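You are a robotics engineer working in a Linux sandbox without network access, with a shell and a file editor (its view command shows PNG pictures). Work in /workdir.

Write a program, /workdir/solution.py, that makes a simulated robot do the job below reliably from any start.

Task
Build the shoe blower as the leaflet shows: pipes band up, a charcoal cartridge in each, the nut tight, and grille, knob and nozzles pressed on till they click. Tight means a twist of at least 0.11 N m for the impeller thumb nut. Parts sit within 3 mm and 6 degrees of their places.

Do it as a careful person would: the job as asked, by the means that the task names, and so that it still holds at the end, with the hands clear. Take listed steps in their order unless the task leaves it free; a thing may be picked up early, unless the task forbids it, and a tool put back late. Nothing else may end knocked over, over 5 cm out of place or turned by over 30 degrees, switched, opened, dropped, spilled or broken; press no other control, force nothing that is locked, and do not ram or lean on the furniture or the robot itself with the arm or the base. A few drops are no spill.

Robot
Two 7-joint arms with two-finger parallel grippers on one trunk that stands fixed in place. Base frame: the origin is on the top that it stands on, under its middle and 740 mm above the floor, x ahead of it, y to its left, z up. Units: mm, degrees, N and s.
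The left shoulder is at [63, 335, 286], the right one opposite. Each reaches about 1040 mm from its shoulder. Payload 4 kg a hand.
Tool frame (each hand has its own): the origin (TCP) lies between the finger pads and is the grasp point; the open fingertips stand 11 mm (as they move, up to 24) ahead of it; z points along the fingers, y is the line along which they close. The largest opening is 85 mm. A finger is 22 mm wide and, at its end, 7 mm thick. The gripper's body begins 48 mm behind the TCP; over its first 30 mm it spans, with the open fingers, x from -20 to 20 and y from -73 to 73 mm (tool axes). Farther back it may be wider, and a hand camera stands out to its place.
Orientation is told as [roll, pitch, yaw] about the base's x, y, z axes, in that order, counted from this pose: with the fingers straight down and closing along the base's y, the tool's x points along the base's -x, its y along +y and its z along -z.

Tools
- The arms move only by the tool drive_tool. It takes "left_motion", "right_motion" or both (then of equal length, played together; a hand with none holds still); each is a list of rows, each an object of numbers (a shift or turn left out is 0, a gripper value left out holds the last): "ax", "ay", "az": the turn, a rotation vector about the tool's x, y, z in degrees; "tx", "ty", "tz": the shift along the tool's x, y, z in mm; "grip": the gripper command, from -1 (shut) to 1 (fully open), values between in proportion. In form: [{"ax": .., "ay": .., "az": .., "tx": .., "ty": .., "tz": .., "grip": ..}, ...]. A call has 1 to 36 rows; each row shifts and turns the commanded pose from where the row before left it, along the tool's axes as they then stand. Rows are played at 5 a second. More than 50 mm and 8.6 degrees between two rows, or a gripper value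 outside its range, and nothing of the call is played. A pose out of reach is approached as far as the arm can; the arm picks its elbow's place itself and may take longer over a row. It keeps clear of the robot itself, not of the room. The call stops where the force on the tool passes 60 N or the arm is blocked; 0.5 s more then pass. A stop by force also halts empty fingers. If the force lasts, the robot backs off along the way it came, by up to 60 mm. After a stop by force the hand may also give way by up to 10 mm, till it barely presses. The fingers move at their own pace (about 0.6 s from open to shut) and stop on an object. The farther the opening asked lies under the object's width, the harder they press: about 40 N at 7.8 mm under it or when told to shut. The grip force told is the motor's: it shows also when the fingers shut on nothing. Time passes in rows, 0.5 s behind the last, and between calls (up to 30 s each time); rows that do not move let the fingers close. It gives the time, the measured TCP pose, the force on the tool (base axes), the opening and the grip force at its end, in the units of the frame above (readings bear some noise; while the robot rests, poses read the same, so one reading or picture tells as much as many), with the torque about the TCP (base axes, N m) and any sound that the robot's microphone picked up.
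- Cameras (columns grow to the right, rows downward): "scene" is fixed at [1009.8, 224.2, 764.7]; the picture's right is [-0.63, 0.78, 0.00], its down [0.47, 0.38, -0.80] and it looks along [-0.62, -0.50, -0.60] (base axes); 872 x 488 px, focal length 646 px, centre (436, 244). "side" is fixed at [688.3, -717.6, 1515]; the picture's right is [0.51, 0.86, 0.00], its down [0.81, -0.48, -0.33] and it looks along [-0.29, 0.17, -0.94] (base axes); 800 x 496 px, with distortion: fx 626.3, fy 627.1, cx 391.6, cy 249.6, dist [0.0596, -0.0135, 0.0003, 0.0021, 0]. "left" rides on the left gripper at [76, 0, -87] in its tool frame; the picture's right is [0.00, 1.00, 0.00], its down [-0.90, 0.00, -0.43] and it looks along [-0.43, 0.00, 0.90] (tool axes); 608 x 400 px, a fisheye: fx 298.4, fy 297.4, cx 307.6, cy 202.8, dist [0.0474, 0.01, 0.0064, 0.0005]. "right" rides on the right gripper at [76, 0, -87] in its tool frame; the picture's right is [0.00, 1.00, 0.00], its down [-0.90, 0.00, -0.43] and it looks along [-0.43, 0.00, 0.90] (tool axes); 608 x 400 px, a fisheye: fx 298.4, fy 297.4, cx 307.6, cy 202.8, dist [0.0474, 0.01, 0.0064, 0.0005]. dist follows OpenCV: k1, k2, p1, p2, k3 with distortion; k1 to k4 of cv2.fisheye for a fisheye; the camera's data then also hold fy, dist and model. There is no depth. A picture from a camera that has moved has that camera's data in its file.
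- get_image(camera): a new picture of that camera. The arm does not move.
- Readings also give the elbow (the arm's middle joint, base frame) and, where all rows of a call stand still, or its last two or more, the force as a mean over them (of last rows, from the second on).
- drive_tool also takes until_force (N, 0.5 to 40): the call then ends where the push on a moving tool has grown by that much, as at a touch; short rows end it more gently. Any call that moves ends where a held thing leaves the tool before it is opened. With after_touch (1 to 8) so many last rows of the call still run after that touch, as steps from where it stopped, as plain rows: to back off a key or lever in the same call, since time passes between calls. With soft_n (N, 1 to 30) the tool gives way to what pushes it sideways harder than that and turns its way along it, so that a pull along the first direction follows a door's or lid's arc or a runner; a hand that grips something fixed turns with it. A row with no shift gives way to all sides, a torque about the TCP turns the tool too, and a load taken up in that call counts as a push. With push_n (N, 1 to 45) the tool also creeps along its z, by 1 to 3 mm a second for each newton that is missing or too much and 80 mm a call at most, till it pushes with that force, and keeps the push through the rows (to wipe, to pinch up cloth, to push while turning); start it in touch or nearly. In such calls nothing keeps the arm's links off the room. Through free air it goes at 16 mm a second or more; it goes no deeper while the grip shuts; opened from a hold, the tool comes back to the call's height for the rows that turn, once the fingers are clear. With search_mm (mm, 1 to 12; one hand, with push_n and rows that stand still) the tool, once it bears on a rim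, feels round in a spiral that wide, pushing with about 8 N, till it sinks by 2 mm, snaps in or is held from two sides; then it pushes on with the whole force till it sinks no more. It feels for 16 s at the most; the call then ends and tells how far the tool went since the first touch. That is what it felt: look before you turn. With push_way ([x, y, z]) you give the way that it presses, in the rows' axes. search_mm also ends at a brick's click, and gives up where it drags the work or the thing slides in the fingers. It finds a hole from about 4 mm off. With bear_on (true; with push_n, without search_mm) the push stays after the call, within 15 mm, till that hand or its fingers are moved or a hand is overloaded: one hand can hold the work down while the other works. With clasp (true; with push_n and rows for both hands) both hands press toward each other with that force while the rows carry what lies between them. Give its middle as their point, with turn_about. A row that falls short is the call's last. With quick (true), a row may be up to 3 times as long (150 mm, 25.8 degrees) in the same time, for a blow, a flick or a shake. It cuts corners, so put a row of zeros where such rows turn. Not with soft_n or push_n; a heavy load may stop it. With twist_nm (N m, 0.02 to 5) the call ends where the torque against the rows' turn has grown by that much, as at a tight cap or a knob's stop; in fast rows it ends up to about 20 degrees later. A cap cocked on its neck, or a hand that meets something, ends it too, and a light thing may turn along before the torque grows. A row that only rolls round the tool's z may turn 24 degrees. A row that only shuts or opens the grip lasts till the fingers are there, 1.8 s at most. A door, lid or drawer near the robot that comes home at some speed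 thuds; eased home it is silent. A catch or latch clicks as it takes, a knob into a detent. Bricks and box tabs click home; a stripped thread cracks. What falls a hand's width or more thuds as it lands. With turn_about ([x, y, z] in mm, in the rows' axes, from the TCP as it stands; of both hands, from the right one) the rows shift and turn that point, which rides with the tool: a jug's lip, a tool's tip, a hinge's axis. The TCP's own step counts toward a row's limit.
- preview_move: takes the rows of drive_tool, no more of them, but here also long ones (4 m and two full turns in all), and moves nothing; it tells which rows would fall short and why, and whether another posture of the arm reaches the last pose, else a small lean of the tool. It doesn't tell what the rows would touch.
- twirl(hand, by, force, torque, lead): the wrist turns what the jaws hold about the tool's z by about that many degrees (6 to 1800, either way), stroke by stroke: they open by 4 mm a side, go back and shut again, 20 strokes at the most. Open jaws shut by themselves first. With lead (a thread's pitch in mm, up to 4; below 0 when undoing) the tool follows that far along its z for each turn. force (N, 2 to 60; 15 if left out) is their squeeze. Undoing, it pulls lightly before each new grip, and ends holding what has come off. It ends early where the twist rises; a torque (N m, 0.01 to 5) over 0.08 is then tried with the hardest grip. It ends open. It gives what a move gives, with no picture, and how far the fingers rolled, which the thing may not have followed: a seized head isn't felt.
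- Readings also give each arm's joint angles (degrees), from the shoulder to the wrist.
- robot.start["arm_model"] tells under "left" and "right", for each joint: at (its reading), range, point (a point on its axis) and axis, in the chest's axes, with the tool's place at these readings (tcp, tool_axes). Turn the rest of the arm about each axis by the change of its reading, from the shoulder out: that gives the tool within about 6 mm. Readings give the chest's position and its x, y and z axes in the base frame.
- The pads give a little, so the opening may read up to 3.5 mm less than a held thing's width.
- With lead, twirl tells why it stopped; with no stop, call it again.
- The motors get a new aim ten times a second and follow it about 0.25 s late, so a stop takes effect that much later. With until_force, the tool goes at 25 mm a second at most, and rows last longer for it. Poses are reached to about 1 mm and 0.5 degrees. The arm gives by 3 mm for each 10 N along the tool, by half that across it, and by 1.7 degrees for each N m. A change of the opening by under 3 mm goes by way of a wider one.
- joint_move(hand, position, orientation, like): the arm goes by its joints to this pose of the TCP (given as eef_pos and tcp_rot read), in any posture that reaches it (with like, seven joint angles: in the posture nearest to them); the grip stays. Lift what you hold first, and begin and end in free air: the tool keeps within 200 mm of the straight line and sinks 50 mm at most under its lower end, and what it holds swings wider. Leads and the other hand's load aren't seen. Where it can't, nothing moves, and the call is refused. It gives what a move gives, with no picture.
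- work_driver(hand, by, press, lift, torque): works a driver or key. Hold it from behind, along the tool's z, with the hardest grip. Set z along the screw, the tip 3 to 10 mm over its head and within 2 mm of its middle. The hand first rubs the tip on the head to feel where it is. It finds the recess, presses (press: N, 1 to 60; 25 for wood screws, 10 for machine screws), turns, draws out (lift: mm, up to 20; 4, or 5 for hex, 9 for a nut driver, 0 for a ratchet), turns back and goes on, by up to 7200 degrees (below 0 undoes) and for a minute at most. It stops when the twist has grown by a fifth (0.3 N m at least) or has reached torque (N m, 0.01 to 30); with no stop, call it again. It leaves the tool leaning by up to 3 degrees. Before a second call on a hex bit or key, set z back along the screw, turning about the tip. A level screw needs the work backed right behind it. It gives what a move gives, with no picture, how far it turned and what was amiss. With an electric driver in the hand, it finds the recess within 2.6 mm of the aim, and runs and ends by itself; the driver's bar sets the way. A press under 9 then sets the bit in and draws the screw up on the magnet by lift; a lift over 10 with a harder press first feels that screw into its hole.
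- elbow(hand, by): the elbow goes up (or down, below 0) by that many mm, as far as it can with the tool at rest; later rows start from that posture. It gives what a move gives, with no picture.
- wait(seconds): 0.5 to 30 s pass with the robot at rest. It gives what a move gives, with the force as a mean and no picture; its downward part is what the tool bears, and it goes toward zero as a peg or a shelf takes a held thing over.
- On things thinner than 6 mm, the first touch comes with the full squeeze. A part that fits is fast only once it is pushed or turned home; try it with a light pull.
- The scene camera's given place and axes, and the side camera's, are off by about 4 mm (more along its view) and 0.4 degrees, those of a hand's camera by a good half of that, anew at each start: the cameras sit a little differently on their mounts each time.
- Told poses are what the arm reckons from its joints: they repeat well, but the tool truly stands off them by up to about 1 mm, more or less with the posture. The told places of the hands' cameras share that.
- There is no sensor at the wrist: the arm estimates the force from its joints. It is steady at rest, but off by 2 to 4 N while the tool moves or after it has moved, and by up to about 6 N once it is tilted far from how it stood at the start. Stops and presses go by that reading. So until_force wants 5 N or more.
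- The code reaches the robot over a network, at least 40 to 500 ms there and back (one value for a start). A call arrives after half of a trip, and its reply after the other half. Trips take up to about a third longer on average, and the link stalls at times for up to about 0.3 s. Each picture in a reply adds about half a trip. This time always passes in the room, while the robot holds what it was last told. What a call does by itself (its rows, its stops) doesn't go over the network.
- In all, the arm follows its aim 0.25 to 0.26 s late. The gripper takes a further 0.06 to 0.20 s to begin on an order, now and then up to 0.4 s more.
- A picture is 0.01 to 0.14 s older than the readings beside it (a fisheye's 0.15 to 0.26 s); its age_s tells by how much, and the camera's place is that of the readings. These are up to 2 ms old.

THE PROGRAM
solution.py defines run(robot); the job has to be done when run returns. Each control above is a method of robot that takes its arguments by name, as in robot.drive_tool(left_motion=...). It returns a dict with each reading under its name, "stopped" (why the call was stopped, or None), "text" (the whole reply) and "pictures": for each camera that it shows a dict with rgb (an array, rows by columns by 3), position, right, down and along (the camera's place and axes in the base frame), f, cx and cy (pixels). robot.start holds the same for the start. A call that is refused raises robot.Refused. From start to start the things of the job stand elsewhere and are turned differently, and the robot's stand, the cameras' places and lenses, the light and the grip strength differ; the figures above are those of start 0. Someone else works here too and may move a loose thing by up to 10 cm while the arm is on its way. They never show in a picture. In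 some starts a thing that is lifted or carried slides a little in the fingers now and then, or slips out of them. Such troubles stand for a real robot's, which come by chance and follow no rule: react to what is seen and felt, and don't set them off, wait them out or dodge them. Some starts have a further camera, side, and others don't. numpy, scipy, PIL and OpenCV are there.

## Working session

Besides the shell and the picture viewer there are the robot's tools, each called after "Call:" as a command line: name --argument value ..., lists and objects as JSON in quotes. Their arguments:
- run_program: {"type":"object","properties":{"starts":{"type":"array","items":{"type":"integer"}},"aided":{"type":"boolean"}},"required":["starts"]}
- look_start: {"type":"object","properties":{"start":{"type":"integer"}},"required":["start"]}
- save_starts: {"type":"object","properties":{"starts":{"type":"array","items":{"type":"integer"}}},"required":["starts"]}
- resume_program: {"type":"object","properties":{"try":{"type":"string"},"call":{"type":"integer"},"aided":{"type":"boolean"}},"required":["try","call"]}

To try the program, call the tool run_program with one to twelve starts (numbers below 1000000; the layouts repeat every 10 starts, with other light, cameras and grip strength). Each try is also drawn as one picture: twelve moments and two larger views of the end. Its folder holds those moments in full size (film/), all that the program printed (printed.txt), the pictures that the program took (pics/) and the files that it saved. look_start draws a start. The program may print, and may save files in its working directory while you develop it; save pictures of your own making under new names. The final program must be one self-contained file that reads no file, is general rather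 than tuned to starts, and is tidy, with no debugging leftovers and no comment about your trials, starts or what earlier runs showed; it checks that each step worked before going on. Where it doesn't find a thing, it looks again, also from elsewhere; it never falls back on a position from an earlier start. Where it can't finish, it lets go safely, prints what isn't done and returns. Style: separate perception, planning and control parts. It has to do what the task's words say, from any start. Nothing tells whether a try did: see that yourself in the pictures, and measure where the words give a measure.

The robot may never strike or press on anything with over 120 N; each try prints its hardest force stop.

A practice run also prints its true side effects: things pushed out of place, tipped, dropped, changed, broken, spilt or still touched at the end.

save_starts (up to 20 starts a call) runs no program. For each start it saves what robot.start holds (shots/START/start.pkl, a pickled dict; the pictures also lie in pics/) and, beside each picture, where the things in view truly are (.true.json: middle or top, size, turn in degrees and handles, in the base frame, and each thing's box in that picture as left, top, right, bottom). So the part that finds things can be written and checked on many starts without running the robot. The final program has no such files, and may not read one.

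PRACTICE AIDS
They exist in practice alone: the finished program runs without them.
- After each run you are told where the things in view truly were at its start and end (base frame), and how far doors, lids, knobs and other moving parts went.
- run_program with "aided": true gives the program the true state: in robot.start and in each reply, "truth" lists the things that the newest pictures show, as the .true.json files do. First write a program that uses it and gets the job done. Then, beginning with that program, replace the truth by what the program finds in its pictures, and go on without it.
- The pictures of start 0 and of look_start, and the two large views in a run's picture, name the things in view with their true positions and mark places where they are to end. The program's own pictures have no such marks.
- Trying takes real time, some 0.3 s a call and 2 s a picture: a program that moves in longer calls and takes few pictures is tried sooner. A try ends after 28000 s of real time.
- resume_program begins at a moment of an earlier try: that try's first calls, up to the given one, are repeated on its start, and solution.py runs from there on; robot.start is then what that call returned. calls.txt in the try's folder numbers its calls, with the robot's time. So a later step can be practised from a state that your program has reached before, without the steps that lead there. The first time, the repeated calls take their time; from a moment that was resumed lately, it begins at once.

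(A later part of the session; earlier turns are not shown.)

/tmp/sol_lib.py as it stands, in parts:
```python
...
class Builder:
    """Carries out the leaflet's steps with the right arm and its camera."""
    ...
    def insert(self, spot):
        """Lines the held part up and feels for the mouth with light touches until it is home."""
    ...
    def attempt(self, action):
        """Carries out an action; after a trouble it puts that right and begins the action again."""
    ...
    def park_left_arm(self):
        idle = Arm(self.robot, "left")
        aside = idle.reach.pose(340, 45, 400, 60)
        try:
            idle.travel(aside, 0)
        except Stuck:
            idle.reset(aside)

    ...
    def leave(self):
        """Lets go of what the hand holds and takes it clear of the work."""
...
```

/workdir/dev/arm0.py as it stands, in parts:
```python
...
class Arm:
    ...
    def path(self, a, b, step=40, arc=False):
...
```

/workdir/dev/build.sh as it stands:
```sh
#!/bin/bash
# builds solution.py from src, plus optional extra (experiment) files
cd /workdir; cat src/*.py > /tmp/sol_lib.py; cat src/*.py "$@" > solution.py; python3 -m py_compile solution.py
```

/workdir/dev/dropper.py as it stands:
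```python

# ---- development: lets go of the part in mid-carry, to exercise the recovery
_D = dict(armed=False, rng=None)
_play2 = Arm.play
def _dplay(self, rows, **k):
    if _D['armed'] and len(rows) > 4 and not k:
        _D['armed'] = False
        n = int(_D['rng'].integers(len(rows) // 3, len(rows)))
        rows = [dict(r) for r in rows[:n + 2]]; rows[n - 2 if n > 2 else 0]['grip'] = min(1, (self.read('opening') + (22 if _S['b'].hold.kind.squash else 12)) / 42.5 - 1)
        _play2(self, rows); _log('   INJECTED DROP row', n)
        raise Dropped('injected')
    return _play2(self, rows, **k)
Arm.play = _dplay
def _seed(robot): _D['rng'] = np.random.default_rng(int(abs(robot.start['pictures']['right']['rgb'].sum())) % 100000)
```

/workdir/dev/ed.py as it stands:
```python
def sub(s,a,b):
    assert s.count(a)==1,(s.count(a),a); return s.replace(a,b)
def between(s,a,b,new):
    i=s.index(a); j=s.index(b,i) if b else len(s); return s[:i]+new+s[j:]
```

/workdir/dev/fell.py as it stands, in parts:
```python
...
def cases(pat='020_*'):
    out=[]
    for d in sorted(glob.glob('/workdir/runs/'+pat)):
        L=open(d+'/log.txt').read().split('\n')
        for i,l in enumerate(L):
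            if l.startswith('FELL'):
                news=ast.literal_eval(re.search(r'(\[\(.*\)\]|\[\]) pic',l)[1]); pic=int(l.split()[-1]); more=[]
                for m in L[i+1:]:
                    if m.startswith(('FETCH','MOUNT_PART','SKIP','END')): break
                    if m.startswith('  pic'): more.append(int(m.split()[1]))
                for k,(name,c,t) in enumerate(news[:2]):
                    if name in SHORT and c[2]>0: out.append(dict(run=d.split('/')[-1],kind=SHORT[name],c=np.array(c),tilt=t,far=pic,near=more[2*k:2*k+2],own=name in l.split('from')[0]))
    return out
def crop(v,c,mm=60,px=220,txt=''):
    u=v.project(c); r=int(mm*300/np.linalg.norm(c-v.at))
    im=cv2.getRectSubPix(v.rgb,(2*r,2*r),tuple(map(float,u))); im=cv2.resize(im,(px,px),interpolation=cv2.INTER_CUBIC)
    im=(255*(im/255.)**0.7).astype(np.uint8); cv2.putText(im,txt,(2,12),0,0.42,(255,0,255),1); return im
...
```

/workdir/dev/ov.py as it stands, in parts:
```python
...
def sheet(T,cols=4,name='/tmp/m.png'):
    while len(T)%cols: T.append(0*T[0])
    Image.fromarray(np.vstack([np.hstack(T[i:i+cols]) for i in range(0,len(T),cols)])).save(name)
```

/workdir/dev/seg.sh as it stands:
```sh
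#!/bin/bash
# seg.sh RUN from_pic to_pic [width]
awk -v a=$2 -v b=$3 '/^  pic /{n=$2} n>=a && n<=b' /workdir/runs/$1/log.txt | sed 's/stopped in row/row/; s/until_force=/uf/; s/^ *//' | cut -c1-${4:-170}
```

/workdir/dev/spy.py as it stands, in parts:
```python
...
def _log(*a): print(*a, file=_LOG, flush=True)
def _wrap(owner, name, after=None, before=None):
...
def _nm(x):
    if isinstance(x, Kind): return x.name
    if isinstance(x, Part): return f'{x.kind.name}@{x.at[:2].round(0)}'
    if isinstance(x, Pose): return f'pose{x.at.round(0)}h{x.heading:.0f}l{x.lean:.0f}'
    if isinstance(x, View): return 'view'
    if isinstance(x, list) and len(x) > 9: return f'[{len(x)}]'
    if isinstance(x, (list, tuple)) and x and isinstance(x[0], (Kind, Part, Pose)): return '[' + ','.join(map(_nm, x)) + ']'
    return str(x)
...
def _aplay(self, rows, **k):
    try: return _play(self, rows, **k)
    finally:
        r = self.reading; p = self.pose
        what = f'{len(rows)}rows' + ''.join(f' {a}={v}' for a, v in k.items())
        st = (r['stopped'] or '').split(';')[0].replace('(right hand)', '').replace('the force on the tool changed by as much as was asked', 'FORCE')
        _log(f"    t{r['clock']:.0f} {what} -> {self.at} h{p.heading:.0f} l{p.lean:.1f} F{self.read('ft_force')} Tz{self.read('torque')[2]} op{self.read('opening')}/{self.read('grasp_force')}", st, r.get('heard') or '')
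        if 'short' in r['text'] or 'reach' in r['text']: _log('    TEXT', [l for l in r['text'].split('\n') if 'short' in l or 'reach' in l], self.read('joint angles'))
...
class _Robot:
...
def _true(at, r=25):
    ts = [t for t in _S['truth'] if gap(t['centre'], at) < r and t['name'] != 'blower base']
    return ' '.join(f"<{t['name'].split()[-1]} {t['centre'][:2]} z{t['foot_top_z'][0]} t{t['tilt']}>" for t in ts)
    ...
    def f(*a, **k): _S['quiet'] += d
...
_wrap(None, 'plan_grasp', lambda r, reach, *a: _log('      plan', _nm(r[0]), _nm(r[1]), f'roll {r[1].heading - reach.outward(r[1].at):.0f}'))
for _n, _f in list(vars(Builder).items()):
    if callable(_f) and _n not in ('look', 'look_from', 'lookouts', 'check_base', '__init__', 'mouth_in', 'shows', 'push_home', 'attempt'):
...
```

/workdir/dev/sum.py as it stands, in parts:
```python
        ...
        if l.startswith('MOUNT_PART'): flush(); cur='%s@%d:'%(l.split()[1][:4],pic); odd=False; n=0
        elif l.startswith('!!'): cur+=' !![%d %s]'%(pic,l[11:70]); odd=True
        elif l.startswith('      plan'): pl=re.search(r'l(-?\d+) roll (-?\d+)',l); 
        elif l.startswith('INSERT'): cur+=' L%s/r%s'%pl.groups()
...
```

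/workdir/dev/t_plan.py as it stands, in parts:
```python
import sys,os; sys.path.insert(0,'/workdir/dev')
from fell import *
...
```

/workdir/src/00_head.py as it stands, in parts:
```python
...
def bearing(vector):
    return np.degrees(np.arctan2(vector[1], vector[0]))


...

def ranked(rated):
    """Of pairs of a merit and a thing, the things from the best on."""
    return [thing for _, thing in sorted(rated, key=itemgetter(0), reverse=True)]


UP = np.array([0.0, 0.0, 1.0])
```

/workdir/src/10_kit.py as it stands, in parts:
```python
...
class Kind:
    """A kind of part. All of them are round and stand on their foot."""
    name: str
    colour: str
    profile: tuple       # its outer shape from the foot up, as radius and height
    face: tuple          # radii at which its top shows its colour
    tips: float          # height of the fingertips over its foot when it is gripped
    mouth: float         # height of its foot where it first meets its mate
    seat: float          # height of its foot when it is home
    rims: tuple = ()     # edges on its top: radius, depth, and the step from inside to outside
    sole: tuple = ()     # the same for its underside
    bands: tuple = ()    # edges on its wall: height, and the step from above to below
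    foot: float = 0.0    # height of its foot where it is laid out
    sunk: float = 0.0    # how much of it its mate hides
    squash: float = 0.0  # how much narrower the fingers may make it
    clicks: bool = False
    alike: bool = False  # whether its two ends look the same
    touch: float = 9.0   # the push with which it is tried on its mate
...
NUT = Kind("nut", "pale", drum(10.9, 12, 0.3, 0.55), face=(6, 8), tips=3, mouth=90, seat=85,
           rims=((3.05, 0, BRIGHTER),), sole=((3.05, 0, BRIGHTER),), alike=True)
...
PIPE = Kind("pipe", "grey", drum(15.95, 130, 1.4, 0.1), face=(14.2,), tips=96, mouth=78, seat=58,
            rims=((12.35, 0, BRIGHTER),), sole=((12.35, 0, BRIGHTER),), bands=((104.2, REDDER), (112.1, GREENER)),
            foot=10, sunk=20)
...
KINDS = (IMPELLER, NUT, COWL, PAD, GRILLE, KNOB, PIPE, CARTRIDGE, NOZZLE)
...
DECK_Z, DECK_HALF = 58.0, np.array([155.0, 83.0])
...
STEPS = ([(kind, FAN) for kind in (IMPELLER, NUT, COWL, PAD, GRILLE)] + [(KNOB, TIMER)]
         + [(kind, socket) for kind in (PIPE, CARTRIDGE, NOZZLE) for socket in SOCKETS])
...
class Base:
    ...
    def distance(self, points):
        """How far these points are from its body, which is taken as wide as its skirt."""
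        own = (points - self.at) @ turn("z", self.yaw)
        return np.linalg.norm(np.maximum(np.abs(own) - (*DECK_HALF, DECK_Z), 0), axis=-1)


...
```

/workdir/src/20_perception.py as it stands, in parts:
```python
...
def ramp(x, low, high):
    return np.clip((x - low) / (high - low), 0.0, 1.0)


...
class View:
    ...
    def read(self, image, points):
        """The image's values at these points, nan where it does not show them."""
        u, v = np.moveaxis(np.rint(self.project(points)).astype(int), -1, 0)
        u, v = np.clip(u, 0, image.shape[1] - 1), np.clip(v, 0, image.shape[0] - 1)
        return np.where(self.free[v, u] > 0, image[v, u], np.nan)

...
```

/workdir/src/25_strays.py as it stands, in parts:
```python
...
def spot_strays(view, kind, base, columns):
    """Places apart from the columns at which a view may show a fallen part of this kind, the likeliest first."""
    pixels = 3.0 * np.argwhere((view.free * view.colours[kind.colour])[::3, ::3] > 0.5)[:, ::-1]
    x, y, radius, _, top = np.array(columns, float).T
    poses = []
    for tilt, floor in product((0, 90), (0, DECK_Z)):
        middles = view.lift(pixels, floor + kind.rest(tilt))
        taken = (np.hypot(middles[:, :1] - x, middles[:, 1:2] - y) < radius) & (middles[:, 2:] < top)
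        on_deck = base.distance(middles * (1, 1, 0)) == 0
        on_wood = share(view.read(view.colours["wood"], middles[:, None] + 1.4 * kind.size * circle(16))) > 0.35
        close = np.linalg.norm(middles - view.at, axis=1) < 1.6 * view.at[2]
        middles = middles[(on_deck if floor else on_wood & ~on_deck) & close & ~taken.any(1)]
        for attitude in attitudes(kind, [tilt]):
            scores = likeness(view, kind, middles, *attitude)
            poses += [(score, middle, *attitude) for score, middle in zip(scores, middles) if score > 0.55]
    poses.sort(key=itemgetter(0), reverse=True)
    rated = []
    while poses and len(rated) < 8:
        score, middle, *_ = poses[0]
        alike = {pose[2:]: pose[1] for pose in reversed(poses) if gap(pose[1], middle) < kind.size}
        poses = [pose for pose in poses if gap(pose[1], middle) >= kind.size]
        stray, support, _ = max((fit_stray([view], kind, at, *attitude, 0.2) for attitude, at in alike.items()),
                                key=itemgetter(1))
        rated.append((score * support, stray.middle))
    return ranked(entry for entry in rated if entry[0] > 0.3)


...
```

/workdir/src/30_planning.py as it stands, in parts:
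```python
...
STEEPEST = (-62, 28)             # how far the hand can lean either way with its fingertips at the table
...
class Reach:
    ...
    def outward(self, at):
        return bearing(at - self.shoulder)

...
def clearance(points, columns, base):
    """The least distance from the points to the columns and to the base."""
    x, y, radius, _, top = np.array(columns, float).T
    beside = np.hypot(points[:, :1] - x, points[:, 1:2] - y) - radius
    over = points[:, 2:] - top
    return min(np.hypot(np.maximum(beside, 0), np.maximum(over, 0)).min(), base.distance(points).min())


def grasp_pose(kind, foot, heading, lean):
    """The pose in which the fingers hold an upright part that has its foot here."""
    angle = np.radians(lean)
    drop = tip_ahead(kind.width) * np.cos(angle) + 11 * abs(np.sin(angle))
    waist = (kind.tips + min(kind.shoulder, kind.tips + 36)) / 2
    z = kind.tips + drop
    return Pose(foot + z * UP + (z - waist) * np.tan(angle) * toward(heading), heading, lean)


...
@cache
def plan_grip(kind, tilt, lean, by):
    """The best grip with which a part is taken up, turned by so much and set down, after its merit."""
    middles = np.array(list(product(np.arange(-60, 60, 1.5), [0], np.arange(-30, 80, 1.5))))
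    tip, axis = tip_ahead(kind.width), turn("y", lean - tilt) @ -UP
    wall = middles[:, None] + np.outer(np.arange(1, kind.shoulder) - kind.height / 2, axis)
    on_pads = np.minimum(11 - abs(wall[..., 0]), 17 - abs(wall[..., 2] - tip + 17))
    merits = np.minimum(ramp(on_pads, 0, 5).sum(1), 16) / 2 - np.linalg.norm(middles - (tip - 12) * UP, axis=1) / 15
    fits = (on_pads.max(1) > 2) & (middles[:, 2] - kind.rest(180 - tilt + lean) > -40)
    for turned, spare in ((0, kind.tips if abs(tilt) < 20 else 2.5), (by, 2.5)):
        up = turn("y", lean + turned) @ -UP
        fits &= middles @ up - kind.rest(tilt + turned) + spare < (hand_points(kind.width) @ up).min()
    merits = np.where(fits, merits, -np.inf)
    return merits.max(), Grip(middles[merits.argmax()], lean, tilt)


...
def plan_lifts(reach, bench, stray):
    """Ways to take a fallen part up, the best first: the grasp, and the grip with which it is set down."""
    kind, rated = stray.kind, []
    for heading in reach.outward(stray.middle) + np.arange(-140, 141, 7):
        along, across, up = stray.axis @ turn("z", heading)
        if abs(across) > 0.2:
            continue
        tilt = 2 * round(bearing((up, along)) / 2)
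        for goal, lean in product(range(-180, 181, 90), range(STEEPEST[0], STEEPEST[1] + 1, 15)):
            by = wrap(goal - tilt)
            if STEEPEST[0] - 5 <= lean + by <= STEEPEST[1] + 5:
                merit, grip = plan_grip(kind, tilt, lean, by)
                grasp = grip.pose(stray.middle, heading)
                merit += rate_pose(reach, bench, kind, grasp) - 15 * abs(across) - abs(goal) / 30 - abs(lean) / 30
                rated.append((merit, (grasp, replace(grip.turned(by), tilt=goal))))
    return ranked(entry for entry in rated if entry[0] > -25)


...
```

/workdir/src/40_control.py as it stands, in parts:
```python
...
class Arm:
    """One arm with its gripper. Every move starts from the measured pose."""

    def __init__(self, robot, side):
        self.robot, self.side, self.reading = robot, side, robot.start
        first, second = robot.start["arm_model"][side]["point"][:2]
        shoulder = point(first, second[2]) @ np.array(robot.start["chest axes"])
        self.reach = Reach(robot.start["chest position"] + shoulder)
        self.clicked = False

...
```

```bash
cd /workdir; export OMP_NUM_THREADS=1 OPENBLAS_NUM_THREADS=1
cat >> dev/ed.py <<'E'
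def edit(name,f):
    p='/workdir/src/'+name; s=f(open(p).read()); open(p,'w').write(s)
E
cat > /tmp/e2.py <<'E'
import sys; sys.path.insert(0,'/workdir/dev')
from ed import *
edit('00_head.py',lambda s: sub(s,'def ranked(','''def outside(*excesses):
    """Distance from a box, given by how far a point exceeds it along each of its axes; below 0 inside."""
    return np.sqrt(sum(np.maximum(excess, 0) ** 2 for excess in excesses)) + np.minimum(np.max(excesses, axis=0), 0)


def ranked('''))
edit('10_kit.py',lambda s: sub(s,'return np.linalg.norm(np.maximum(np.abs(own) - (*DECK_HALF, DECK_Z), 0), axis=-1)','return outside(*np.moveaxis(np.abs(own) - (*DECK_HALF, DECK_Z), -1, 0))'))
edit('25_strays.py',lambda s: sub(s,'(1, 1, 0)) == 0','(1, 1, 0)) < 0'))
edit('30_planning.py',lambda s: between(s,'    over = points[:, 2:] - top','\n\ndef grasp_pose','''    return min(outside(beside, points[:, 2:] - top).min(), base.distance(points).min())
'''))
edit('20_perception.py',lambda s: s.replace('outside','beyond').replace('from inside to beyond','from inside to outside'))
E
python3 /tmp/e2.py; grep -n "beyond" src/*.py; dev/build.sh dev/spy.py
cat > /tmp/v.py <<'E'
import sys; sys.path.insert(0,'/workdir/dev')
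from fell import *
T=[]
for c in cases():
    key=f"{c['run'][-2:]}:{c['far']}"
    if c['own'] and key in '21:76 22:81 20:103 23:86 27:100 27:107 20:129 21:131 21:62 23:80 34:82 22:105'.split():
        v=pk(c['run'],c['near'][0] if c['near'] else c['far']); T.append(crop(v,c['c'],130,300,key))
sheet(T,6)
E
python3 /tmp/v.py; python3 dev/t_plan.py pipe cartridge nozzle | grep '<<'
```

```text
src/20_perception.py:320:    beyond = np.where(nearer[..., None], feet[:, None], tops) + (kind.radius + margin) * around
src/20_perception.py:321:    on_wood = share(view.read(view.colours["wood"], beyond), 0.3)
src/20_perception.py:338:    return face * (1 - share(view.read(own, beyond), 0.3)) * ramp(on_wood, 0.15, 0.55)
21: 76 pipe  t90  [ 204. -318.   16.] r142 tilt90 lifts 0 0.4s <<<<
22: 81 pipe  t90  [ 341. -141.   16.] r339 tilt90 lifts 0 0.1s <<<<
20:103 cartr t90  [410.  59.  12.] r525 tilt90 lifts 0 0.1s <<<<
23: 86 cartr t90  [ 292. -391.   70.] r236 tilt90 lifts 0 0.0s <<<<
27:100 cartr t90  [155. 119.  12.] r463 tilt90 lifts 16 0.0s roll98 l-2>-2 t>90 in[ 0. 15.] room1 | places 13 1.1s [ 450. -450.] roll-40 <<<<
27:107 cartr t90  [277. 107.  12.] r491 tilt90 lifts 0 0.0s <<<<
20:129 nozzl t156 [ 374. -190.   23.] r343 tilt157 lifts 8 0.4s roll42 l13>-55 t>90 in[ 0.  10.5] room-1 | places 450 1.8s [ 450. -240.] roll61 <<<<
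21:131 nozzl t115 [ 287. -164.   21.] r282 tilt115 lifts 0 0.1s <<<<
```

View /tmp/m.png

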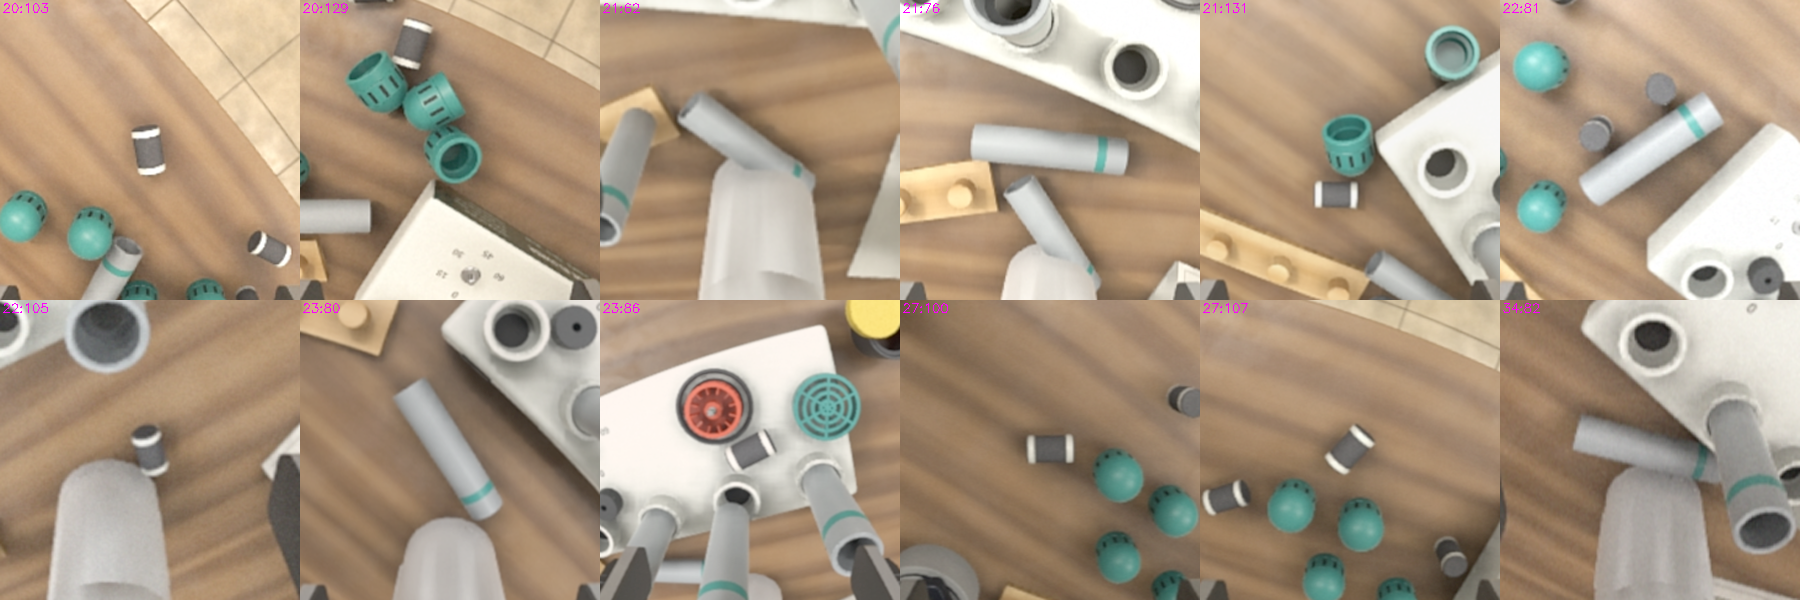

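```bash
cd /workdir; export OMP_NUM_THREADS=1 OPENBLAS_NUM_THREADS=1
cat > /tmp/e3.py <<'E'
import sys; sys.path.insert(0,'/workdir/dev')
from ed import *
def plan(s):
    s=sub(s,'def plan_grip(kind, tilt, lean, by):\n    """The best grip with which a part is taken up, turned by so much and set down, after its merit."""',
     'def plan_grip(kind, tilt, lean, by, offset=0):\n    """The best grip to take a part up, turn it by so much and set it down, after its merit.\n\n    It is held near its middle, or by an offset nearer to its top.\n    """')
    s=sub(s,'''    merits = np.minimum(ramp(on_pads, 0, 5).sum(1), 16) / 2 - np.linalg.norm(middles - (tip - 12) * UP, axis=1) / 15
''','''    astray = np.linalg.norm(middles + offset * axis - (tip - 10) * UP, axis=1)
    merits = np.minimum(ramp(on_pads, 0, 5).sum(1), 16) / 2 - astray / 15 - abs(offset) / 15
''')
    s=sub(s,'''        for goal, lean in product(range(-180, 181, 90), range(STEEPEST[0], STEEPEST[1] + 1, 15)):
''','''        for goal, lean, offset in product(range(-180, 181, 90), range(STEEPEST[0], STEEPEST[1] + 1, 15), offsets):
''')
    s=sub(s,'plan_grip(kind, tilt, lean, by)\n','plan_grip(kind, tilt, lean, by, offset)\n')
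    s=sub(s,'''    kind, rated = stray.kind, []
''','''    kind, rated = stray.kind, []
    offsets = range(-44, 45, 22) if kind is PIPE and 45 < stray.tilt < 135 else [0]
''')
    s=sub(s,'entry[0] > -25','entry[0] > -45')
    return s
edit('30_planning.py',plan)
p='/workdir/dev/spy.py'; s=open(p).read()
s=sub(s,"    if isinstance(x, View)","    if isinstance(x, Stray): return f'stray {x.kind.name}{x.middle.round(0)} t{x.tilt:.0f} b{bearing(x.axis):.0f} f{x.floor:.1f}'\n    if callable(x): return ''\n    if isinstance(x, View)")
s=sub(s,"for _n, _f in list(vars","""_wrap(None, 'measure_stray', lambda r, v, g: _log('      measured', _nm(r), '| guess', g.middle.round(0), _true(g.middle if r is None else r.middle, 30)))
_wrap(None, 'spot_strays', lambda r, *a: _log('      spotted', *[m.round(0) for m in r[:3]]))
_wrap(Arm, 'reaches', lambda r, a, p: _log('      preview', r, _nm(p[-1]), f'roll {p[-1].heading - a.reach.outward(p[-1].at):.0f}'))
for _n, _f in list(vars""")
s=sub(s,"""op{self.read('opening')}/{self.read('grasp_force')}", st,""","""op{self.read('opening')}/{self.read('grasp_force')}", *([np.array(self.read('joint angles')).astype(int)] if _S['b'].lost else []), st,""")
s=sub(s,"if isinstance(x, list) and len(x) > 9","if isinstance(x, list) and (len(x) > 9 or x and isinstance(x[0], tuple))")
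open(p,'w').write(s)
E
python3 /tmp/e3.py
cat > dev/drill.py <<'E'

# ---- development: a drop is injected on each step of the kinds in _DRILL; failed steps are skipped
_DRILL = KINDS
_hover = Builder.hover
def _dhover(s, spot):
    if _D.get('want'): _D.update(want=False, armed=True)
    return _hover(s, spot)
Builder.hover = _dhover
def _dbuild(s):
    _seed(s.robot)
    if s.arm.reading['clock'] < 5: s.park_left_arm()
    s.attempt(s.calibrate); s.attempt(partial(s.survey, KINDS))
    while len(s.bench.done) < len(STEPS):
        kind, spot = STEPS[len(s.bench.done)]
        _D['want'] = kind in _DRILL
        try: s.attempt(partial(s.mount_part, kind, spot))
        except Trouble:
            _log('FAILED', kind.name)
            s.leave(); s.lost = None
            STEPS[len(s.bench.done):] = [st for st in STEPS[len(s.bench.done):] if st[1] != spot]
        s.lost = None
        if kind is NUT and s.bench.done[-1:] == [(kind, spot)]: s.attempt(s.tighten)
Builder.build = _dbuild
E
dev/build.sh dev/spy.py dev/dropper.py dev/drill.py
cat > dev/rec.py <<'E'
import sys,re,glob
# recovery summary: rec.py RUNGLOB
for d in sorted(glob.glob('/workdir/runs/'+sys.argv[1])):
    L=open(d+'/log.txt').read().split('\n'); print('==',d.split('/')[-1],[l for l in L if l.startswith('END')]); cur='';pic=0;last=None
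    for l in L:
        if l.startswith('  pic'): pic=int(l.split()[1])
        if l.startswith('MOUNT_PART') and l!=last:
            if '!' in cur: print(cur)
            cur='%s@%d:'%(l.split()[1][:4],pic); last=l
        elif l.startswith('!!'): cur+=' !drop' if 'injected' in l else ' !![%d %s]'%(pic,l[11:64])
        elif l.startswith('      measured'):
            m=re.search(r'(\[.*?\]) t(\d+) b\S+ f(\S+)',l); cur+=' none' if 'measured None' in l else ' <%d:%s t%s f%s%s>'%(pic,','.join(m[1][1:-1].replace('.','').split()[:2]),m[2],m[3].split('.')[0],'' if '<' in l else ' ?')
        elif l.startswith('      preview False'): cur+='x'
        elif l.startswith('SET_DOWN'): cur+=' set(l%s)'%re.search(r'l(-?\d+) ',l)[1]
        elif l.startswith('PICK_UP') and '!' in cur: cur+=' pick'
        elif l.startswith('FAILED'): cur+=' FAILED'
        elif l.startswith('Traceback'): cur+=' TRACEBACK'
    if '!' in cur: print(cur)
E
```

```text
(no output)
```

Call:
run_program --starts '[20,23]' --aided true

```text
start 20: the program ran to its end; ended at 2253 s after 1017 calls; force stops 0; side effects: blower coal1 on the floor; blower nozzle1 on the floor; blower nozzle2 on the floor; picture: runs/022_start20/film.png
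truly, at the start (base frame, mm): blower base middle [235.0, -328.0, 45.0], turned 81.0 degrees; fan impeller middle [375.0, -553.0, 9.0], turned 103.0 degrees; fan cowl middle [293.0, -548.0, 23.0], turned 105.0 degrees; filter pad middle [233.0, -662.0, 7.0], turned 87.0 degrees; air pipe middle [194.0, -91.0, 75.0], turned 118.0 degrees; charcoal cartridge middle [379.0, -132.0, 20.0], turned 97.0 degrees; air pipe middle [164.0, -34.0, 75.0], turned 118.0 degrees; charcoal cartridge middle [379.0, -36.0, 20.0], turned 117.0 degrees; air pipe middle [133.0, 23.0, 75.0], turned 118.0 degrees; charcoal cartridge middle [394.0, 40.0, 20.0], turned 100.0 degrees; air pipe middle [102.0, 80.0, 75.0], turned 118.0 degrees; charcoal cartridge middle [437.0, 47.0, 20.0], turned 83.0 degrees; impeller thumb nut middle [442.0, -547.0, 6.0], turned 109.0 degrees; intake grille middle [183.0, -566.0, 7.0], turned 89.0 degrees; timer knob middle [141.0, -649.0, 9.0], turned 97.0 degrees; air nozzle middle [272.0, -119.0, 22.0], turned 77.0 degrees
truly, at the end (base frame, mm): blower base middle [235.0, -328.0, 45.0], turned 81.0 degrees; fan impeller middle [267.0, -379.0, 70.0], turned -99.0 degrees; fan cowl middle [297.0, -546.0, 23.0], turned 108.0 degrees; filter pad middle [233.0, -662.0, 7.0], turned 87.0 degrees; air pipe middle [207.0, -205.0, 123.0], turned -17.0 degrees; charcoal cartridge middle [215.0, -410.0, 70.0], turned 133.0 degrees; air pipe middle [195.0, -281.0, 123.0], turned 74.0 degrees; charcoal cartridge middle [307.0, -54.0, -728.0], turned 102.0 degrees; air pipe middle [183.0, -359.0, 123.0], turned -72.0 degrees; charcoal cartridge middle [196.0, -281.0, 182.0], turned 61.0 degrees; air pipe middle [170.0, -435.0, 123.0], turned -26.0 degrees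; charcoal cartridge middle [184.0, -359.0, 182.0], turned 23.0 degrees; impeller thumb nut middle [200.0, -385.0, 64.0], turned 68.0 degrees; intake grille middle [238.0, -576.0, 7.0], turned 97.0 degrees; timer knob middle [287.0, -250.0, 69.0], turned -178.0 degrees; air nozzle middle [252.0, -124.0, 22.0], turned 77.0 degrees

start 23: the program ran to its end; ended at 2074 s after 966 calls; force stops 0; side effects: none; picture: runs/022_start23/film.png
truly, at the start (base frame, mm): blower base middle [295.0, -327.0, 45.0], turned 92.0 degrees; fan impeller middle [467.0, -505.0, 9.0], turned 107.0 degrees; fan cowl middle [356.0, -564.0, 23.0], turned 105.0 degrees; filter pad middle [369.0, -686.0, 7.0], turned 68.0 degrees; air pipe middle [176.0, -114.0, 75.0], turned 112.0 degrees; charcoal cartridge middle [357.0, -59.0, 20.0], turned 87.0 degrees; air pipe middle [151.0, -54.0, 75.0], turned 112.0 degrees; charcoal cartridge middle [497.0, -95.0, 20.0], turned 87.0 degrees; air pipe middle [126.0, 6.0, 75.0], turned 112.0 degrees; charcoal cartridge middle [350.0, -111.0, 20.0], turned 66.0 degrees; air pipe middle [102.0, 66.0, 75.0], turned 112.0 degrees; charcoal cartridge middle [400.0, 91.0, 20.0], turned 118.0 degrees; impeller thumb nut middle [450.0, -593.0, 6.0], turned 80.0 degrees; intake grille middle [238.0, -597.0, 7.0], turned 87.0 degrees; timer knob middle [174.0, -619.0, 9.0], turned 86.0 degrees; air nozzle middle [444.0, -190.0, 22.0], turned 57.0 degrees
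truly, at the end (base frame, mm): blower base middle [295.0, -327.0, 45.0], turned 92.0 degrees; fan impeller middle [336.0, -371.0, 70.0], turned -51.0 degrees; fan cowl middle [336.0, -371.0, 81.0], turned 157.0 degrees; filter pad middle [337.0, -371.0, 106.0], turned -25.0 degrees; air pipe middle [419.0, -678.0, 15.0], turned -98.0 degrees; charcoal cartridge middle [248.0, -289.0, 182.0], turned 44.0 degrees; air pipe middle [248.0, -289.0, 123.0], turned 86.0 degrees; charcoal cartridge middle [497.0, -95.0, 20.0], turned 87.0 degrees; air pipe middle [249.0, -367.0, 123.0], turned -145.0 degrees; charcoal cartridge middle [350.0, -111.0, 20.0], turned 66.0 degrees; air pipe middle [215.0, -546.0, 16.0], turned -163.0 degrees; charcoal cartridge middle [247.0, -322.0, 70.0], turned 85.0 degrees; impeller thumb nut middle [336.0, -371.0, 85.0], turned 47.0 degrees; intake grille middle [336.0, -371.0, 111.0], turned 124.0 degrees; timer knob middle [332.0, -241.0, 69.0], turned -162.0 degrees; air nozzle middle [248.0, -289.0, 200.0], turned -32.0 degrees
```

```bash
cd /workdir; python3 dev/rec.py '022_*'
```

```text
== 022_start20 ['END real 3556 cpu 401 pics 323']
impe@8: !drop !![14 Trouble the impeller is not in its place] <16:268,-394 t63 f57> set(l-49) <18:449,-239 t0 f0> pick
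nut@25: !drop !![31 Trouble the nut is not in its place] none none none none none none none !![58 Missing no nut was found] FAILED
knob@58: !![60 Trouble the knob is not where it was seen] pick !drop none <70:314,-342 t0 f57> set(l-2) <72:420,-539 t0 f0> pick
pipe@80: !drop !![86 Trouble the pipe is not in its place] none <91:123,-506 t90 f0> set(l-62) <93:450,-539 t0 f-0> pick
pipe@101: !drop none <110:272,-30 t90 f0> set(l-62) !![110 Stuck the arm fell short of its pose] none <115:194,-91 t0 f9> <117:163,-34 t0 f8> <121:451,-539 t0 f0> pick
pipe@129: !drop none <138:163,-34 t0 f8> pick
pipe@146: !drop !![152 Trouble the pipe is not in its place] none <158:320,-57 t90 f0> set(l-62) <160:450,-389 t0 f-0> pick
cart@168: !drop !![174 Trouble the cartridge is not in its place] none none none <185:393,40 t0 f0> none none !![199 Missing no cartridge was found] FAILED
cart@199: !drop none <208:293,-314 t0 f58> set(l-2) <210:420,-539 t0 f0> pick
cart@219: !drop none none <230:293,-126 t36 f0> set(l-28) !![230 Stuck the arm fell short of its pose] <232:450,-479 t90 f0> set(l-2) set(l28) <234:449,-479 t0 f0> pick
cart@241: !drop none none none none <259:195,-280 t0 f161> none none none !![274 Missing no cartridge was found] FAILED
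nozz@274: !drop none <283:216,-578 t20 f-1> !![283 Trouble the fingers missed the nozzle] <285:218,-581 t90 f-0> !![285 Trouble the fingers missed the nozzle] <287:221,-581 t73 f0>x !![287 Trouble the fingers missed the nozzle] <289:224,-582 t74 f-0>x !![289 Trouble the fingers missed the nozzle] <291:230,-586 t72 f0>x !![291 Trouble the fingers missed the nozzle] <293:234,-583 t15 f0> !![293 Trouble the fingers missed the nozzle] <295:234,-583 t90 f-0> !![295 Trouble the fingers missed the nozzle] <297:233,-582 t11 f0> !![297 Trouble the fingers missed the nozzle] <299:234,-581 t14 f1> !![299 Trouble the fingers missed the nozzle] FAILED
nozz@299: !![299 Stuck the arm fell short of its pose] !![299 Stuck the arm fell short of its pose] pick !drop none <309:234,-580 t17 f-0> !![309 Trouble the fingers missed the nozzle] <311:238,-581 t0 f4> !![311 Trouble the fingers missed the nozzle] <313:235,-581 t15 f0> !![313 Trouble the fingers missed the nozzle] <315:235,-581 t14 f0> !![315 Trouble the fingers missed the nozzle] <317:235,-581 t14 f1> !![317 Trouble the fingers missed the nozzle] <319:239,-583 t90 f-0> !![319 Trouble the fingers missed the nozzle] <321:237,-580 t11 f0> !![321 Trouble the fingers missed the nozzle] <323:237,-580 t14 f1> !![323 Trouble the fingers missed the nozzle] FAILED
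== 022_start23 ['END real 3516 cpu 372 pics 297']
impe@8: !drop !![14 Trouble the impeller is not in its place] <16:336,-387 t62 f57> set(l-64) <18:479,-302 t0 f-0> pick !![19 Trouble the impeller is not where it was seen] none <24:421,-372 t0 f0> pick
nut@32: !drop none <41:416,-483 t0 f-0> pick
cowl@50: !drop !![56 Trouble the cowl is not in its place] none <61:342,-428 t13 f55> set(l1) <63:481,-330 t0 f-0> pick
filt@72: !drop none <81:382,-510 t0 f0> pick
gril@88: !drop none <97:259,-582 t0 f-0> pick
knob@106: !drop none <115:321,-458 t0 f58> set(l13) <117:300,-570 t0 f0> pick
pipe@126: !drop !![132 Trouble the pipe is not in its place] none none <143:151,-54 t0 f9> <145:176,-114 t0 f8> <148:127,6 t0 f8> none none none !![161 Missing no pipe was found] FAILED
pipe@161: !drop none <170:266,-93 t90 f-0> set(l13) !![170 Trouble the arm was stopped in row 11 (right hand): t] <172:449,-611 t90 f-0> set(l-2) set(l28) <174:450,-599 t0 f0> pick
pipe@182: !drop none <191:175,-114 t0 f9> <193:241,-106 t90 f-0> set(l-32) !![193 Trouble the arm was stopped in row 5 (right hand): th] !![193 Trouble the arm was stopped in row 1 (right hand): th] <195:451,-601 t90 f-0> set(l-62) <197:450,-782 t0 f0> pick
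pipe@205: !![207 Stuck the arm fell short of its pose] pick !drop !![218 Trouble the pipe is not in its place] none none <226:73,-523 t90 f0>xxxx set(l28) !![226 Trouble the arm was stopped in row 13 (right hand): t] <228:420,-663 t90 f-0> !![228 Trouble the arm was stopped in row 3 (right hand): th] <230:420,-663 t90 f-0> !![230 Trouble the arm was stopped in row 22 (right hand): t] <232:420,-663 t90 f-0> !![232 Trouble the arm was stopped in row 22 (right hand): t] <234:420,-663 t90 f-0> !![234 Trouble the arm was stopped in row 5 (right hand): th] <236:420,-663 t90 f-0> !![236 Trouble the arm was stopped in row 22 (right hand): t] <238:420,-663 t90 f0> !![238 Trouble the arm was stopped in row 3 (right hand): th] FAILED
cart@238: !drop !![244 Trouble the cartridge is not in its place] none <249:497,-96 t0 f0> <251:245,-322 t90 f58> !![251 Missing the fallen cartridge cannot be stood up] FAILED
cart@251: !drop !![257 Trouble the cartridge is not in its place] none <262:277,-259 t0 f58> set(l28) <264:270,-661 t0 f-0> pick
nozz@272: !drop none <281:288,-282 t0 f58> set(l28) none <286:264,-695 t116 f-2> set(l24) set(l28) !![286 Stuck the arm fell short of its pose] !![286 Stuck the arm fell short of its pose] <288:479,-629 t0 f-0> pick
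```

```bash
cd /workdir; python3 - <<'E'
import os,glob
for r in ('022_start23',):
    t=[os.path.getmtime(f) for f in sorted(glob.glob(f'runs/{r}/v*.pkl'))]
    print([(i+2,round(b-a)) for i,(a,b) in enumerate(zip(t,t[1:])) if b-a>25], round(t[-1]-t[0]))
    print([round(t[i]-t[0]) for i in range(0,len(t),20)])
E
dev/seg.sh 022_start20 109 111 230 | grep -v "^note" | head -40; echo; dev/seg.sh 022_start23 170 170 330;  echo; dev/seg.sh 022_start23 193 193 330 | cut -c1-330
```

```text
[(17, 60), (50, 354), (62, 48), (116, 49), (171, 53), (173, 61), (194, 83), (196, 63), (227, 65), (229, 30), (231, 28), (233, 30), (235, 33), (237, 29), (239, 36), (263, 52), (282, 59), (287, 75)] 3495
[0, 211, 362, 856, 1047, 1207, 1396, 1606, 1826, 2077, 2375, 2512, 2886, 3064, 3251]
pic 109 call 302
t656 22rows -> [271.1 -29.3 238.2] h110 l0.1 F[-0.1, -1.3, -0.6] Tz-0.07 op85.2/0.1 [ 59  12   5 106  -1  61  56]  
pic 110 call 304
measured stray pipe[272. -30.  16.] t90 b18 f0.0 | guess [271. -29.  16.] <pipe [272.0, -30.0] z-5.0 t90>
STAND_UP stray pipe[272. -30.  16.] t90 b18 f0.0
FIRST_IN_REACH [57] 
preview True pose[259. -36.  30.]h27l28 roll -29
t668 24rows -> [259.5 -36.6  79.9] h27 l28.1 F[-0.2, -1.6, -2.8] Tz-0.17 op46.5/0.1 [ 58  43  16  97 -20  69  -3]  
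FIRST_IN_REACH [67] 
preview True pose[ 445. -527.   51.]h-68l-62 roll -41
SEIZE pipe pose[259. -36.  30.]h27l28
t671 11rows uf9.0 -> [258.3 -35.3  30.4] h27 l28.0 F[0.0, -1.1, -0.4] Tz-0.14 op46.5/0.0 [ 57  48  15  98 -22  63  -2]  
t672 1rows -> [258.4 -35.2  30.6] h27 l27.9 F[0.3, -0.8, -2.0] Tz-0.15 op31.5/32.4 [ 57  48  15  98 -22  63  -2]  
clasped op31.5/31.8
SET_DOWN pipe pose[ 445. -527.   51.]h-68l-62 334.0
t681 36rows -> [ 445.  -526.6  233.8] h-68 l-62.1 F[2.6, -0.5, 2.5] Tz-0.25 op31.2/31.6 [  59   40   69  135   81   20 -148]  
t686 6rows -> [ 445.6 -527.6   66.8] h-68 l-61.9 F[1.7, -1.2, 2.5] Tz-0.19 op31.2/32.3 [ -27   77  -54  133  110  117 -175]  
!! TROUBLE Stuck the arm fell short of its pose
t688 11rows uf9.0 -> [ 446.5 -527.    55.1] h-68 l-61.9 F[2.6, -0.2, 2.1] Tz-0.34 op31.2/31.6 [ -27   78  -53  132  112  117 -175]  
TEXT ['right hand out of reach, approached as far as the arm can: row 7 (row 7: joint 6, 7 at its end (1 is at the shoulder); short by 3.0 mm and 0.0 degrees)'] [-27.1, 78.5, -53.1, 132.7, 112.1, 117.2, -175.9]
UNSTICK
BACK_OUT
t689 1rows -> [ 446.5 -527.    55.2] h-67 l-61.7 F[2.3, -1.0, 2.3] Tz-0.33 op41.2/0.0 [ -27   78  -53  132  111  116 -175]  
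t691 4rows -> [ 446.6 -527.1   86. ] h-67 l-61.8 F[1.9, -1.2, 0.8] Tz-0.39 op41.2/0.1 [ -25   70  -52  133  107  111 -174]  
t693 10rows -> [ 445.2 -528.   333.9] h-67 l-61.7 F[2.9, -0.3, 1.3] Tz-0.57 op41.2/0.1 [ -43   23  -69  123   83   87 -132]  
MOUNT_PART pipe (-39.0, 47.8)
FETCH pipe (-39.0, 47.8)
RETRIEVE
FIND_LOST
GUESSES
t704 15rows -> [271.4 -30.  236.6] h-0 l-0.3 F[0.5, -0.8, 0.2] Tz0.02 op85.2/0.0 [ 37  14 -22 105   6  61 -61]  
pic 111 call 319
t710 22rows -> [272.3 -29.9 238.2] h110 l-0.2 F[0.7, -1.1, 0.2] Tz-0.05 op85.2/0.0 [ 26  15 -34 105   9  62  45]  

pic 170 call 501
measured stray pipe[266. -93.  16.] t90 b-58 f-0.1 | guess [266. -93.  16.] <pipe [266.0, -93.0] z-4.0 t90>
note pip(176,-115)2.0 noz(332,16)2.0 noz(298,-78)2.0 noz(265,82)2.0 car(399,91)2.0 car(357,-59)2.0 car(350,-111)2.0 | lacks ['pip1', 'car-1', 'noz-1']
note pip(151,-54)2.0 pip(176,-114)2.0 car(356,-58)2.0 car(349,-111)2.0 car(497,-95)2.0 noz(332,16)2.0 noz(299,-78)2.0 nut(304,-145)0.0 | lacks ['nut-1', 'pip1', 'car-1', 'noz-1']
STAND_UP stray pipe[266. -93.  16.] t90 b-58 f-0.1
FIRST_IN_REACH [32] 
preview True pose[248. -49.  28.]h112l13 roll 56
t1077 12rows -> [247.8 -48.1  77.8] h112 l12.9 F[0.9, 3.1, 1.4] Tz0.08 op46.0/0.1 [ 66  30   2 117  12  41  37]  
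FIRST_IN_REACH [152] 
preview True pose[ 459. -599.   89.]h5l28 roll 39
SEIZE pipe pose[248. -49.  28.]h112l13
t1080 11rows uf9.0 -> [248.  -49.4  28.1] h112 l12.9 F[0.8, 2.4, 1.0] Tz0.05 op46.0/0.1 [ 66  37   3 119  13  32  35]  
t1082 1rows -> [248.  -49.4  28.2] h112 l12.9 F[1.4, 2.1, 0.8] Tz0.03 op30.8/37.2 [ 66  37   3 119  13  32  35]  
clasped op30.8/36.4
SET_DOWN pipe pose[ 497. -596.   28.]h5l13 286
t1091 36rows -> [ 496.6 -595.7  111.4] h5 l12.7 F[-0.2, 0.1, -0.7] Tz0.12 op30.8/37.2 [ -9  48  34  77 -18  70  49]  
t1092 3rows -> [ 496.6 -596.    41.3] h5 l12.8 F[1.0, 0.9, 0.4] Tz0.08 op30.8/37.2 [-10  54  31  79 -20  62  49]  
t1094 9rows uf9.0 -> [ 496.9 -595.6   28. ] h5 l12.8 F[0.1, 1.5, 1.3] Tz0.12 op30.8/37.3 [-10  55  31  80 -20  61  49]  
t1095 1rows -> [ 496.9 -595.5   26.7] h5 l12.9 F[-0.3, 0.9, -1.7] Tz0.1 op46.0/0.1 [-10  55  31  80 -20  61  49]  
t1096 2rows -> [ 497.  -595.7   32.8] h5 l12.8 F[2.0, 2.3, -0.8] Tz0.11 op46.0/0.0 [-10  55  31  80 -20  61  49]  
!! TROUBLE Trouble the arm was row 11 (right hand): the arm was blocked (upper arm on something outside); the commanded pose is now the measured one
t1100 11rows -> [ 428.2 -609.5   48.3] h10 l-57.4 F[-1.3, 4.0, 0.4] Tz-0.58 op46.0/0.1 [-112   82  -62  128  -19  -13  117] row 11 : the arm was blocked (upper arm on something outside) 
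BACK_OUT
t1101 1rows -> [ 428.2 -609.6   48.3] h10 l-57.4 F[-2.9, 4.2, 1.1] Tz-0.63 op56.0/0.1 [-112   82  -62  128  -19  -13  117]  
t1102 4rows -> [ 428.2 -609.2   78.3] h9 l-57.4 F[-2.3, 3.2, 1.8] Tz-0.43 op56.0/0.0 [-112   77  -64  129  -21  -11  114]  
MOUNT_PART pipe (-39.0, 47.8)
FETCH pipe (-39.0, 47.8)
RETRIEVE
FIND_LOST
GUESSES
t1108 25rows -> [ 449.4 -600.4  286. ] h-90 l0.1 F[-0.3, 2.3, 0.5] Tz0.07 op84.8/0.1 [-37  23  -4  80   1  76 -56]  

pic 193 call 588
measured stray pipe[ 241. -106.   16.] t90 b97 f-0.0 | guess [ 240. -106.   16.] <pipe [241.0, -105.0] z-7.0 t90>
note pip(176,-114)2.0 noz(300,-77)2.0 noz(265,82)2.0 noz(332,15)2.0 car(399,91)2.0 car(357,-58)2.0 car(350,-111)2.0 | lacks ['pip1', 'car-1', 'noz-1']
note pip(176,-114)2.0 car(399,92)2.0 car(350,-111)2.0 noz(333,16)2.0 noz(301,-77)2.0 car(498,-94)2.0 car(357,-58)2.0 | lacks ['pip1', 'car-1', 'noz-1']
STAND_UP stray pipe[ 241. -106.   16.] t90 b97 f-0.0
FIRST_IN_REACH [75] 
preview True pose[234. -56.  29.]h-82l-32 roll -140
t1267 36rows -> [235.  -56.3 141.7] h-82 l-32.2 F[1.6, 1.9, -0.4] Tz-0.04 op46.4/0.0 [  87   36   25  101    2   72 -146]  
t1269 3rows -> [234.1 -56.6  77.8] h-82 l-32.1 F[3.4, 2.3, 0.0] Tz-0.4 op46.4/0.1 [  86   43   24  103    0   62 -147]  
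FIRST_IN_REACH [179] 
preview True pose[ 459. -599.   89.]h5l28 roll 39
SEIZE pipe pose[234. -56.  29.]h-82l-32
t1272 11rows uf9.0 -> [234.2 -55.2  29. ] h-82 l-32.0 F[2.5, 3.6, 0.2] Tz-0.3 op46.4/0.1 [  85   49   22  104   -1   56 -147]  
t1274 1rows -> [234.1 -55.3  29. ] h-82 l-32.0 F[2.6, 3.0, 0.8] Tz-0.34 op31.2/37.4 [  85   49   22  104   -1   56 -147]  
clasped op31.2/36.6
SET_DOWN pipe pose[ 400. -605.   29.]h5l-32 334.0
t1283 36rows -> [ 399.2 -604.9  237.6] h6 l-31.8 F[-1.0, 1.8, 2.2] Tz-0.02 op30.8/36.6 [ 64 -54  78 117  52  50   2]  
t1285 7rows -> [ 399.6 -604.7   44.5] h6 l-31.8 F[-0.9, 1.6, 0.9] Tz-0.15 op30.8/36.2 [ 75 -65 111 128  96  27 -22]  
t1288 10rows uf9.0 -> [ 400.5 -605.2   29. ] h6 l-32.0 F[-1.2, 1.3, 4.7] Tz-0.1 op30.8/37.2 [ 76 -67 113 128 101  28 -25]  
t1289 1rows -> [ 400.4 -605.1   29. ] h6 l-32.0 F[0.2, 1.9, -0.1] Tz-0.11 op46.0/0.0 [ 76 -67 113 128 101  28 -25]  
t1290 2rows -> [ 400.4 -604.8   33.1] h6 l-31.9 F[-0.2, 3.7, 0.9] Tz-0.3 op46.0/0.1 [ 76 -67 112 128 100  28 -25]  
!! TROUBLE Trouble the arm was row 5 (right hand): the arm was blocked (upper arm on something outside); the commanded pose is now the measured one
t1292 6rows -> [ 415.7 -609.8   36.3] h9 l-50.3 F[-0.6, 4.5, 2.7] Tz-0.59 op46.0/0.0 [ 64 -83 112 131 125  20 -29] row 5 : the arm was blocked (upper arm on something outside) 
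BACK_OUT
t1293 1rows -> [ 415.7 -609.8   36.3] h9 l-50.3 F[-0.7, 4.1, 2.4] Tz-0.54 op56.0/0.0 [ 64 -83 112 131 125  20 -29]  
t1294 4rows -> [ 415.7 -609.5   66.3] h9 l-50.3 F[-2.3, 4.1, 1.3] Tz-0.54 op56.0/0.0 [ 64 -77 110 131 120  18 -29]  
MOUNT_PART pipe (39.0, 47.8)
FETCH pipe (39.0, 47.8)
RETRIEVE
FIND_LOST
GUESSES
!! TROUBLE Trouble the arm was row 1 (right hand): the arm was blocked (upper arm on something outside); the commanded pose is now the measured one
t1297 26rows -> [ 411.2 -618.    70.1] h11 l-48.9 F[0.8, 3.8, 0.1] Tz-0.43 op56.0/0.1 [ 62 -81 103 132 112  26 -19] row 1 : the arm was blocked (upper arm on something outside) 
BACK_OUT
t1298 1rows -> [ 411.1 -618.1   70.1] h11 l-48.9 F[0.0, 3.7, 1.1] Tz-0.46 op66.0/0.1 [ 62 -81 103 132 112  26 -19]  
t1299 4rows -> [ 411.1 -618.   100.9] h11 l-48.9 F[-0.7, 3.5, 0.2] Tz-0.48 op66.0/0.1 [ 62 -76 101 132 104  24 -17]  
MOUNT_PART pipe (39.0, 47.8)
FETCH pipe (39.0, 47.8)
RETRIEVE
FIND_LOST
GUESSES
t1306 26rows -> [ 449.3 -599.8  332.8] h-90 l0.1 F[0.8, 2.4, -0.4] Tz0.11 op85.2/0.0 [107 -32 117  74  28  88 -76]  
```

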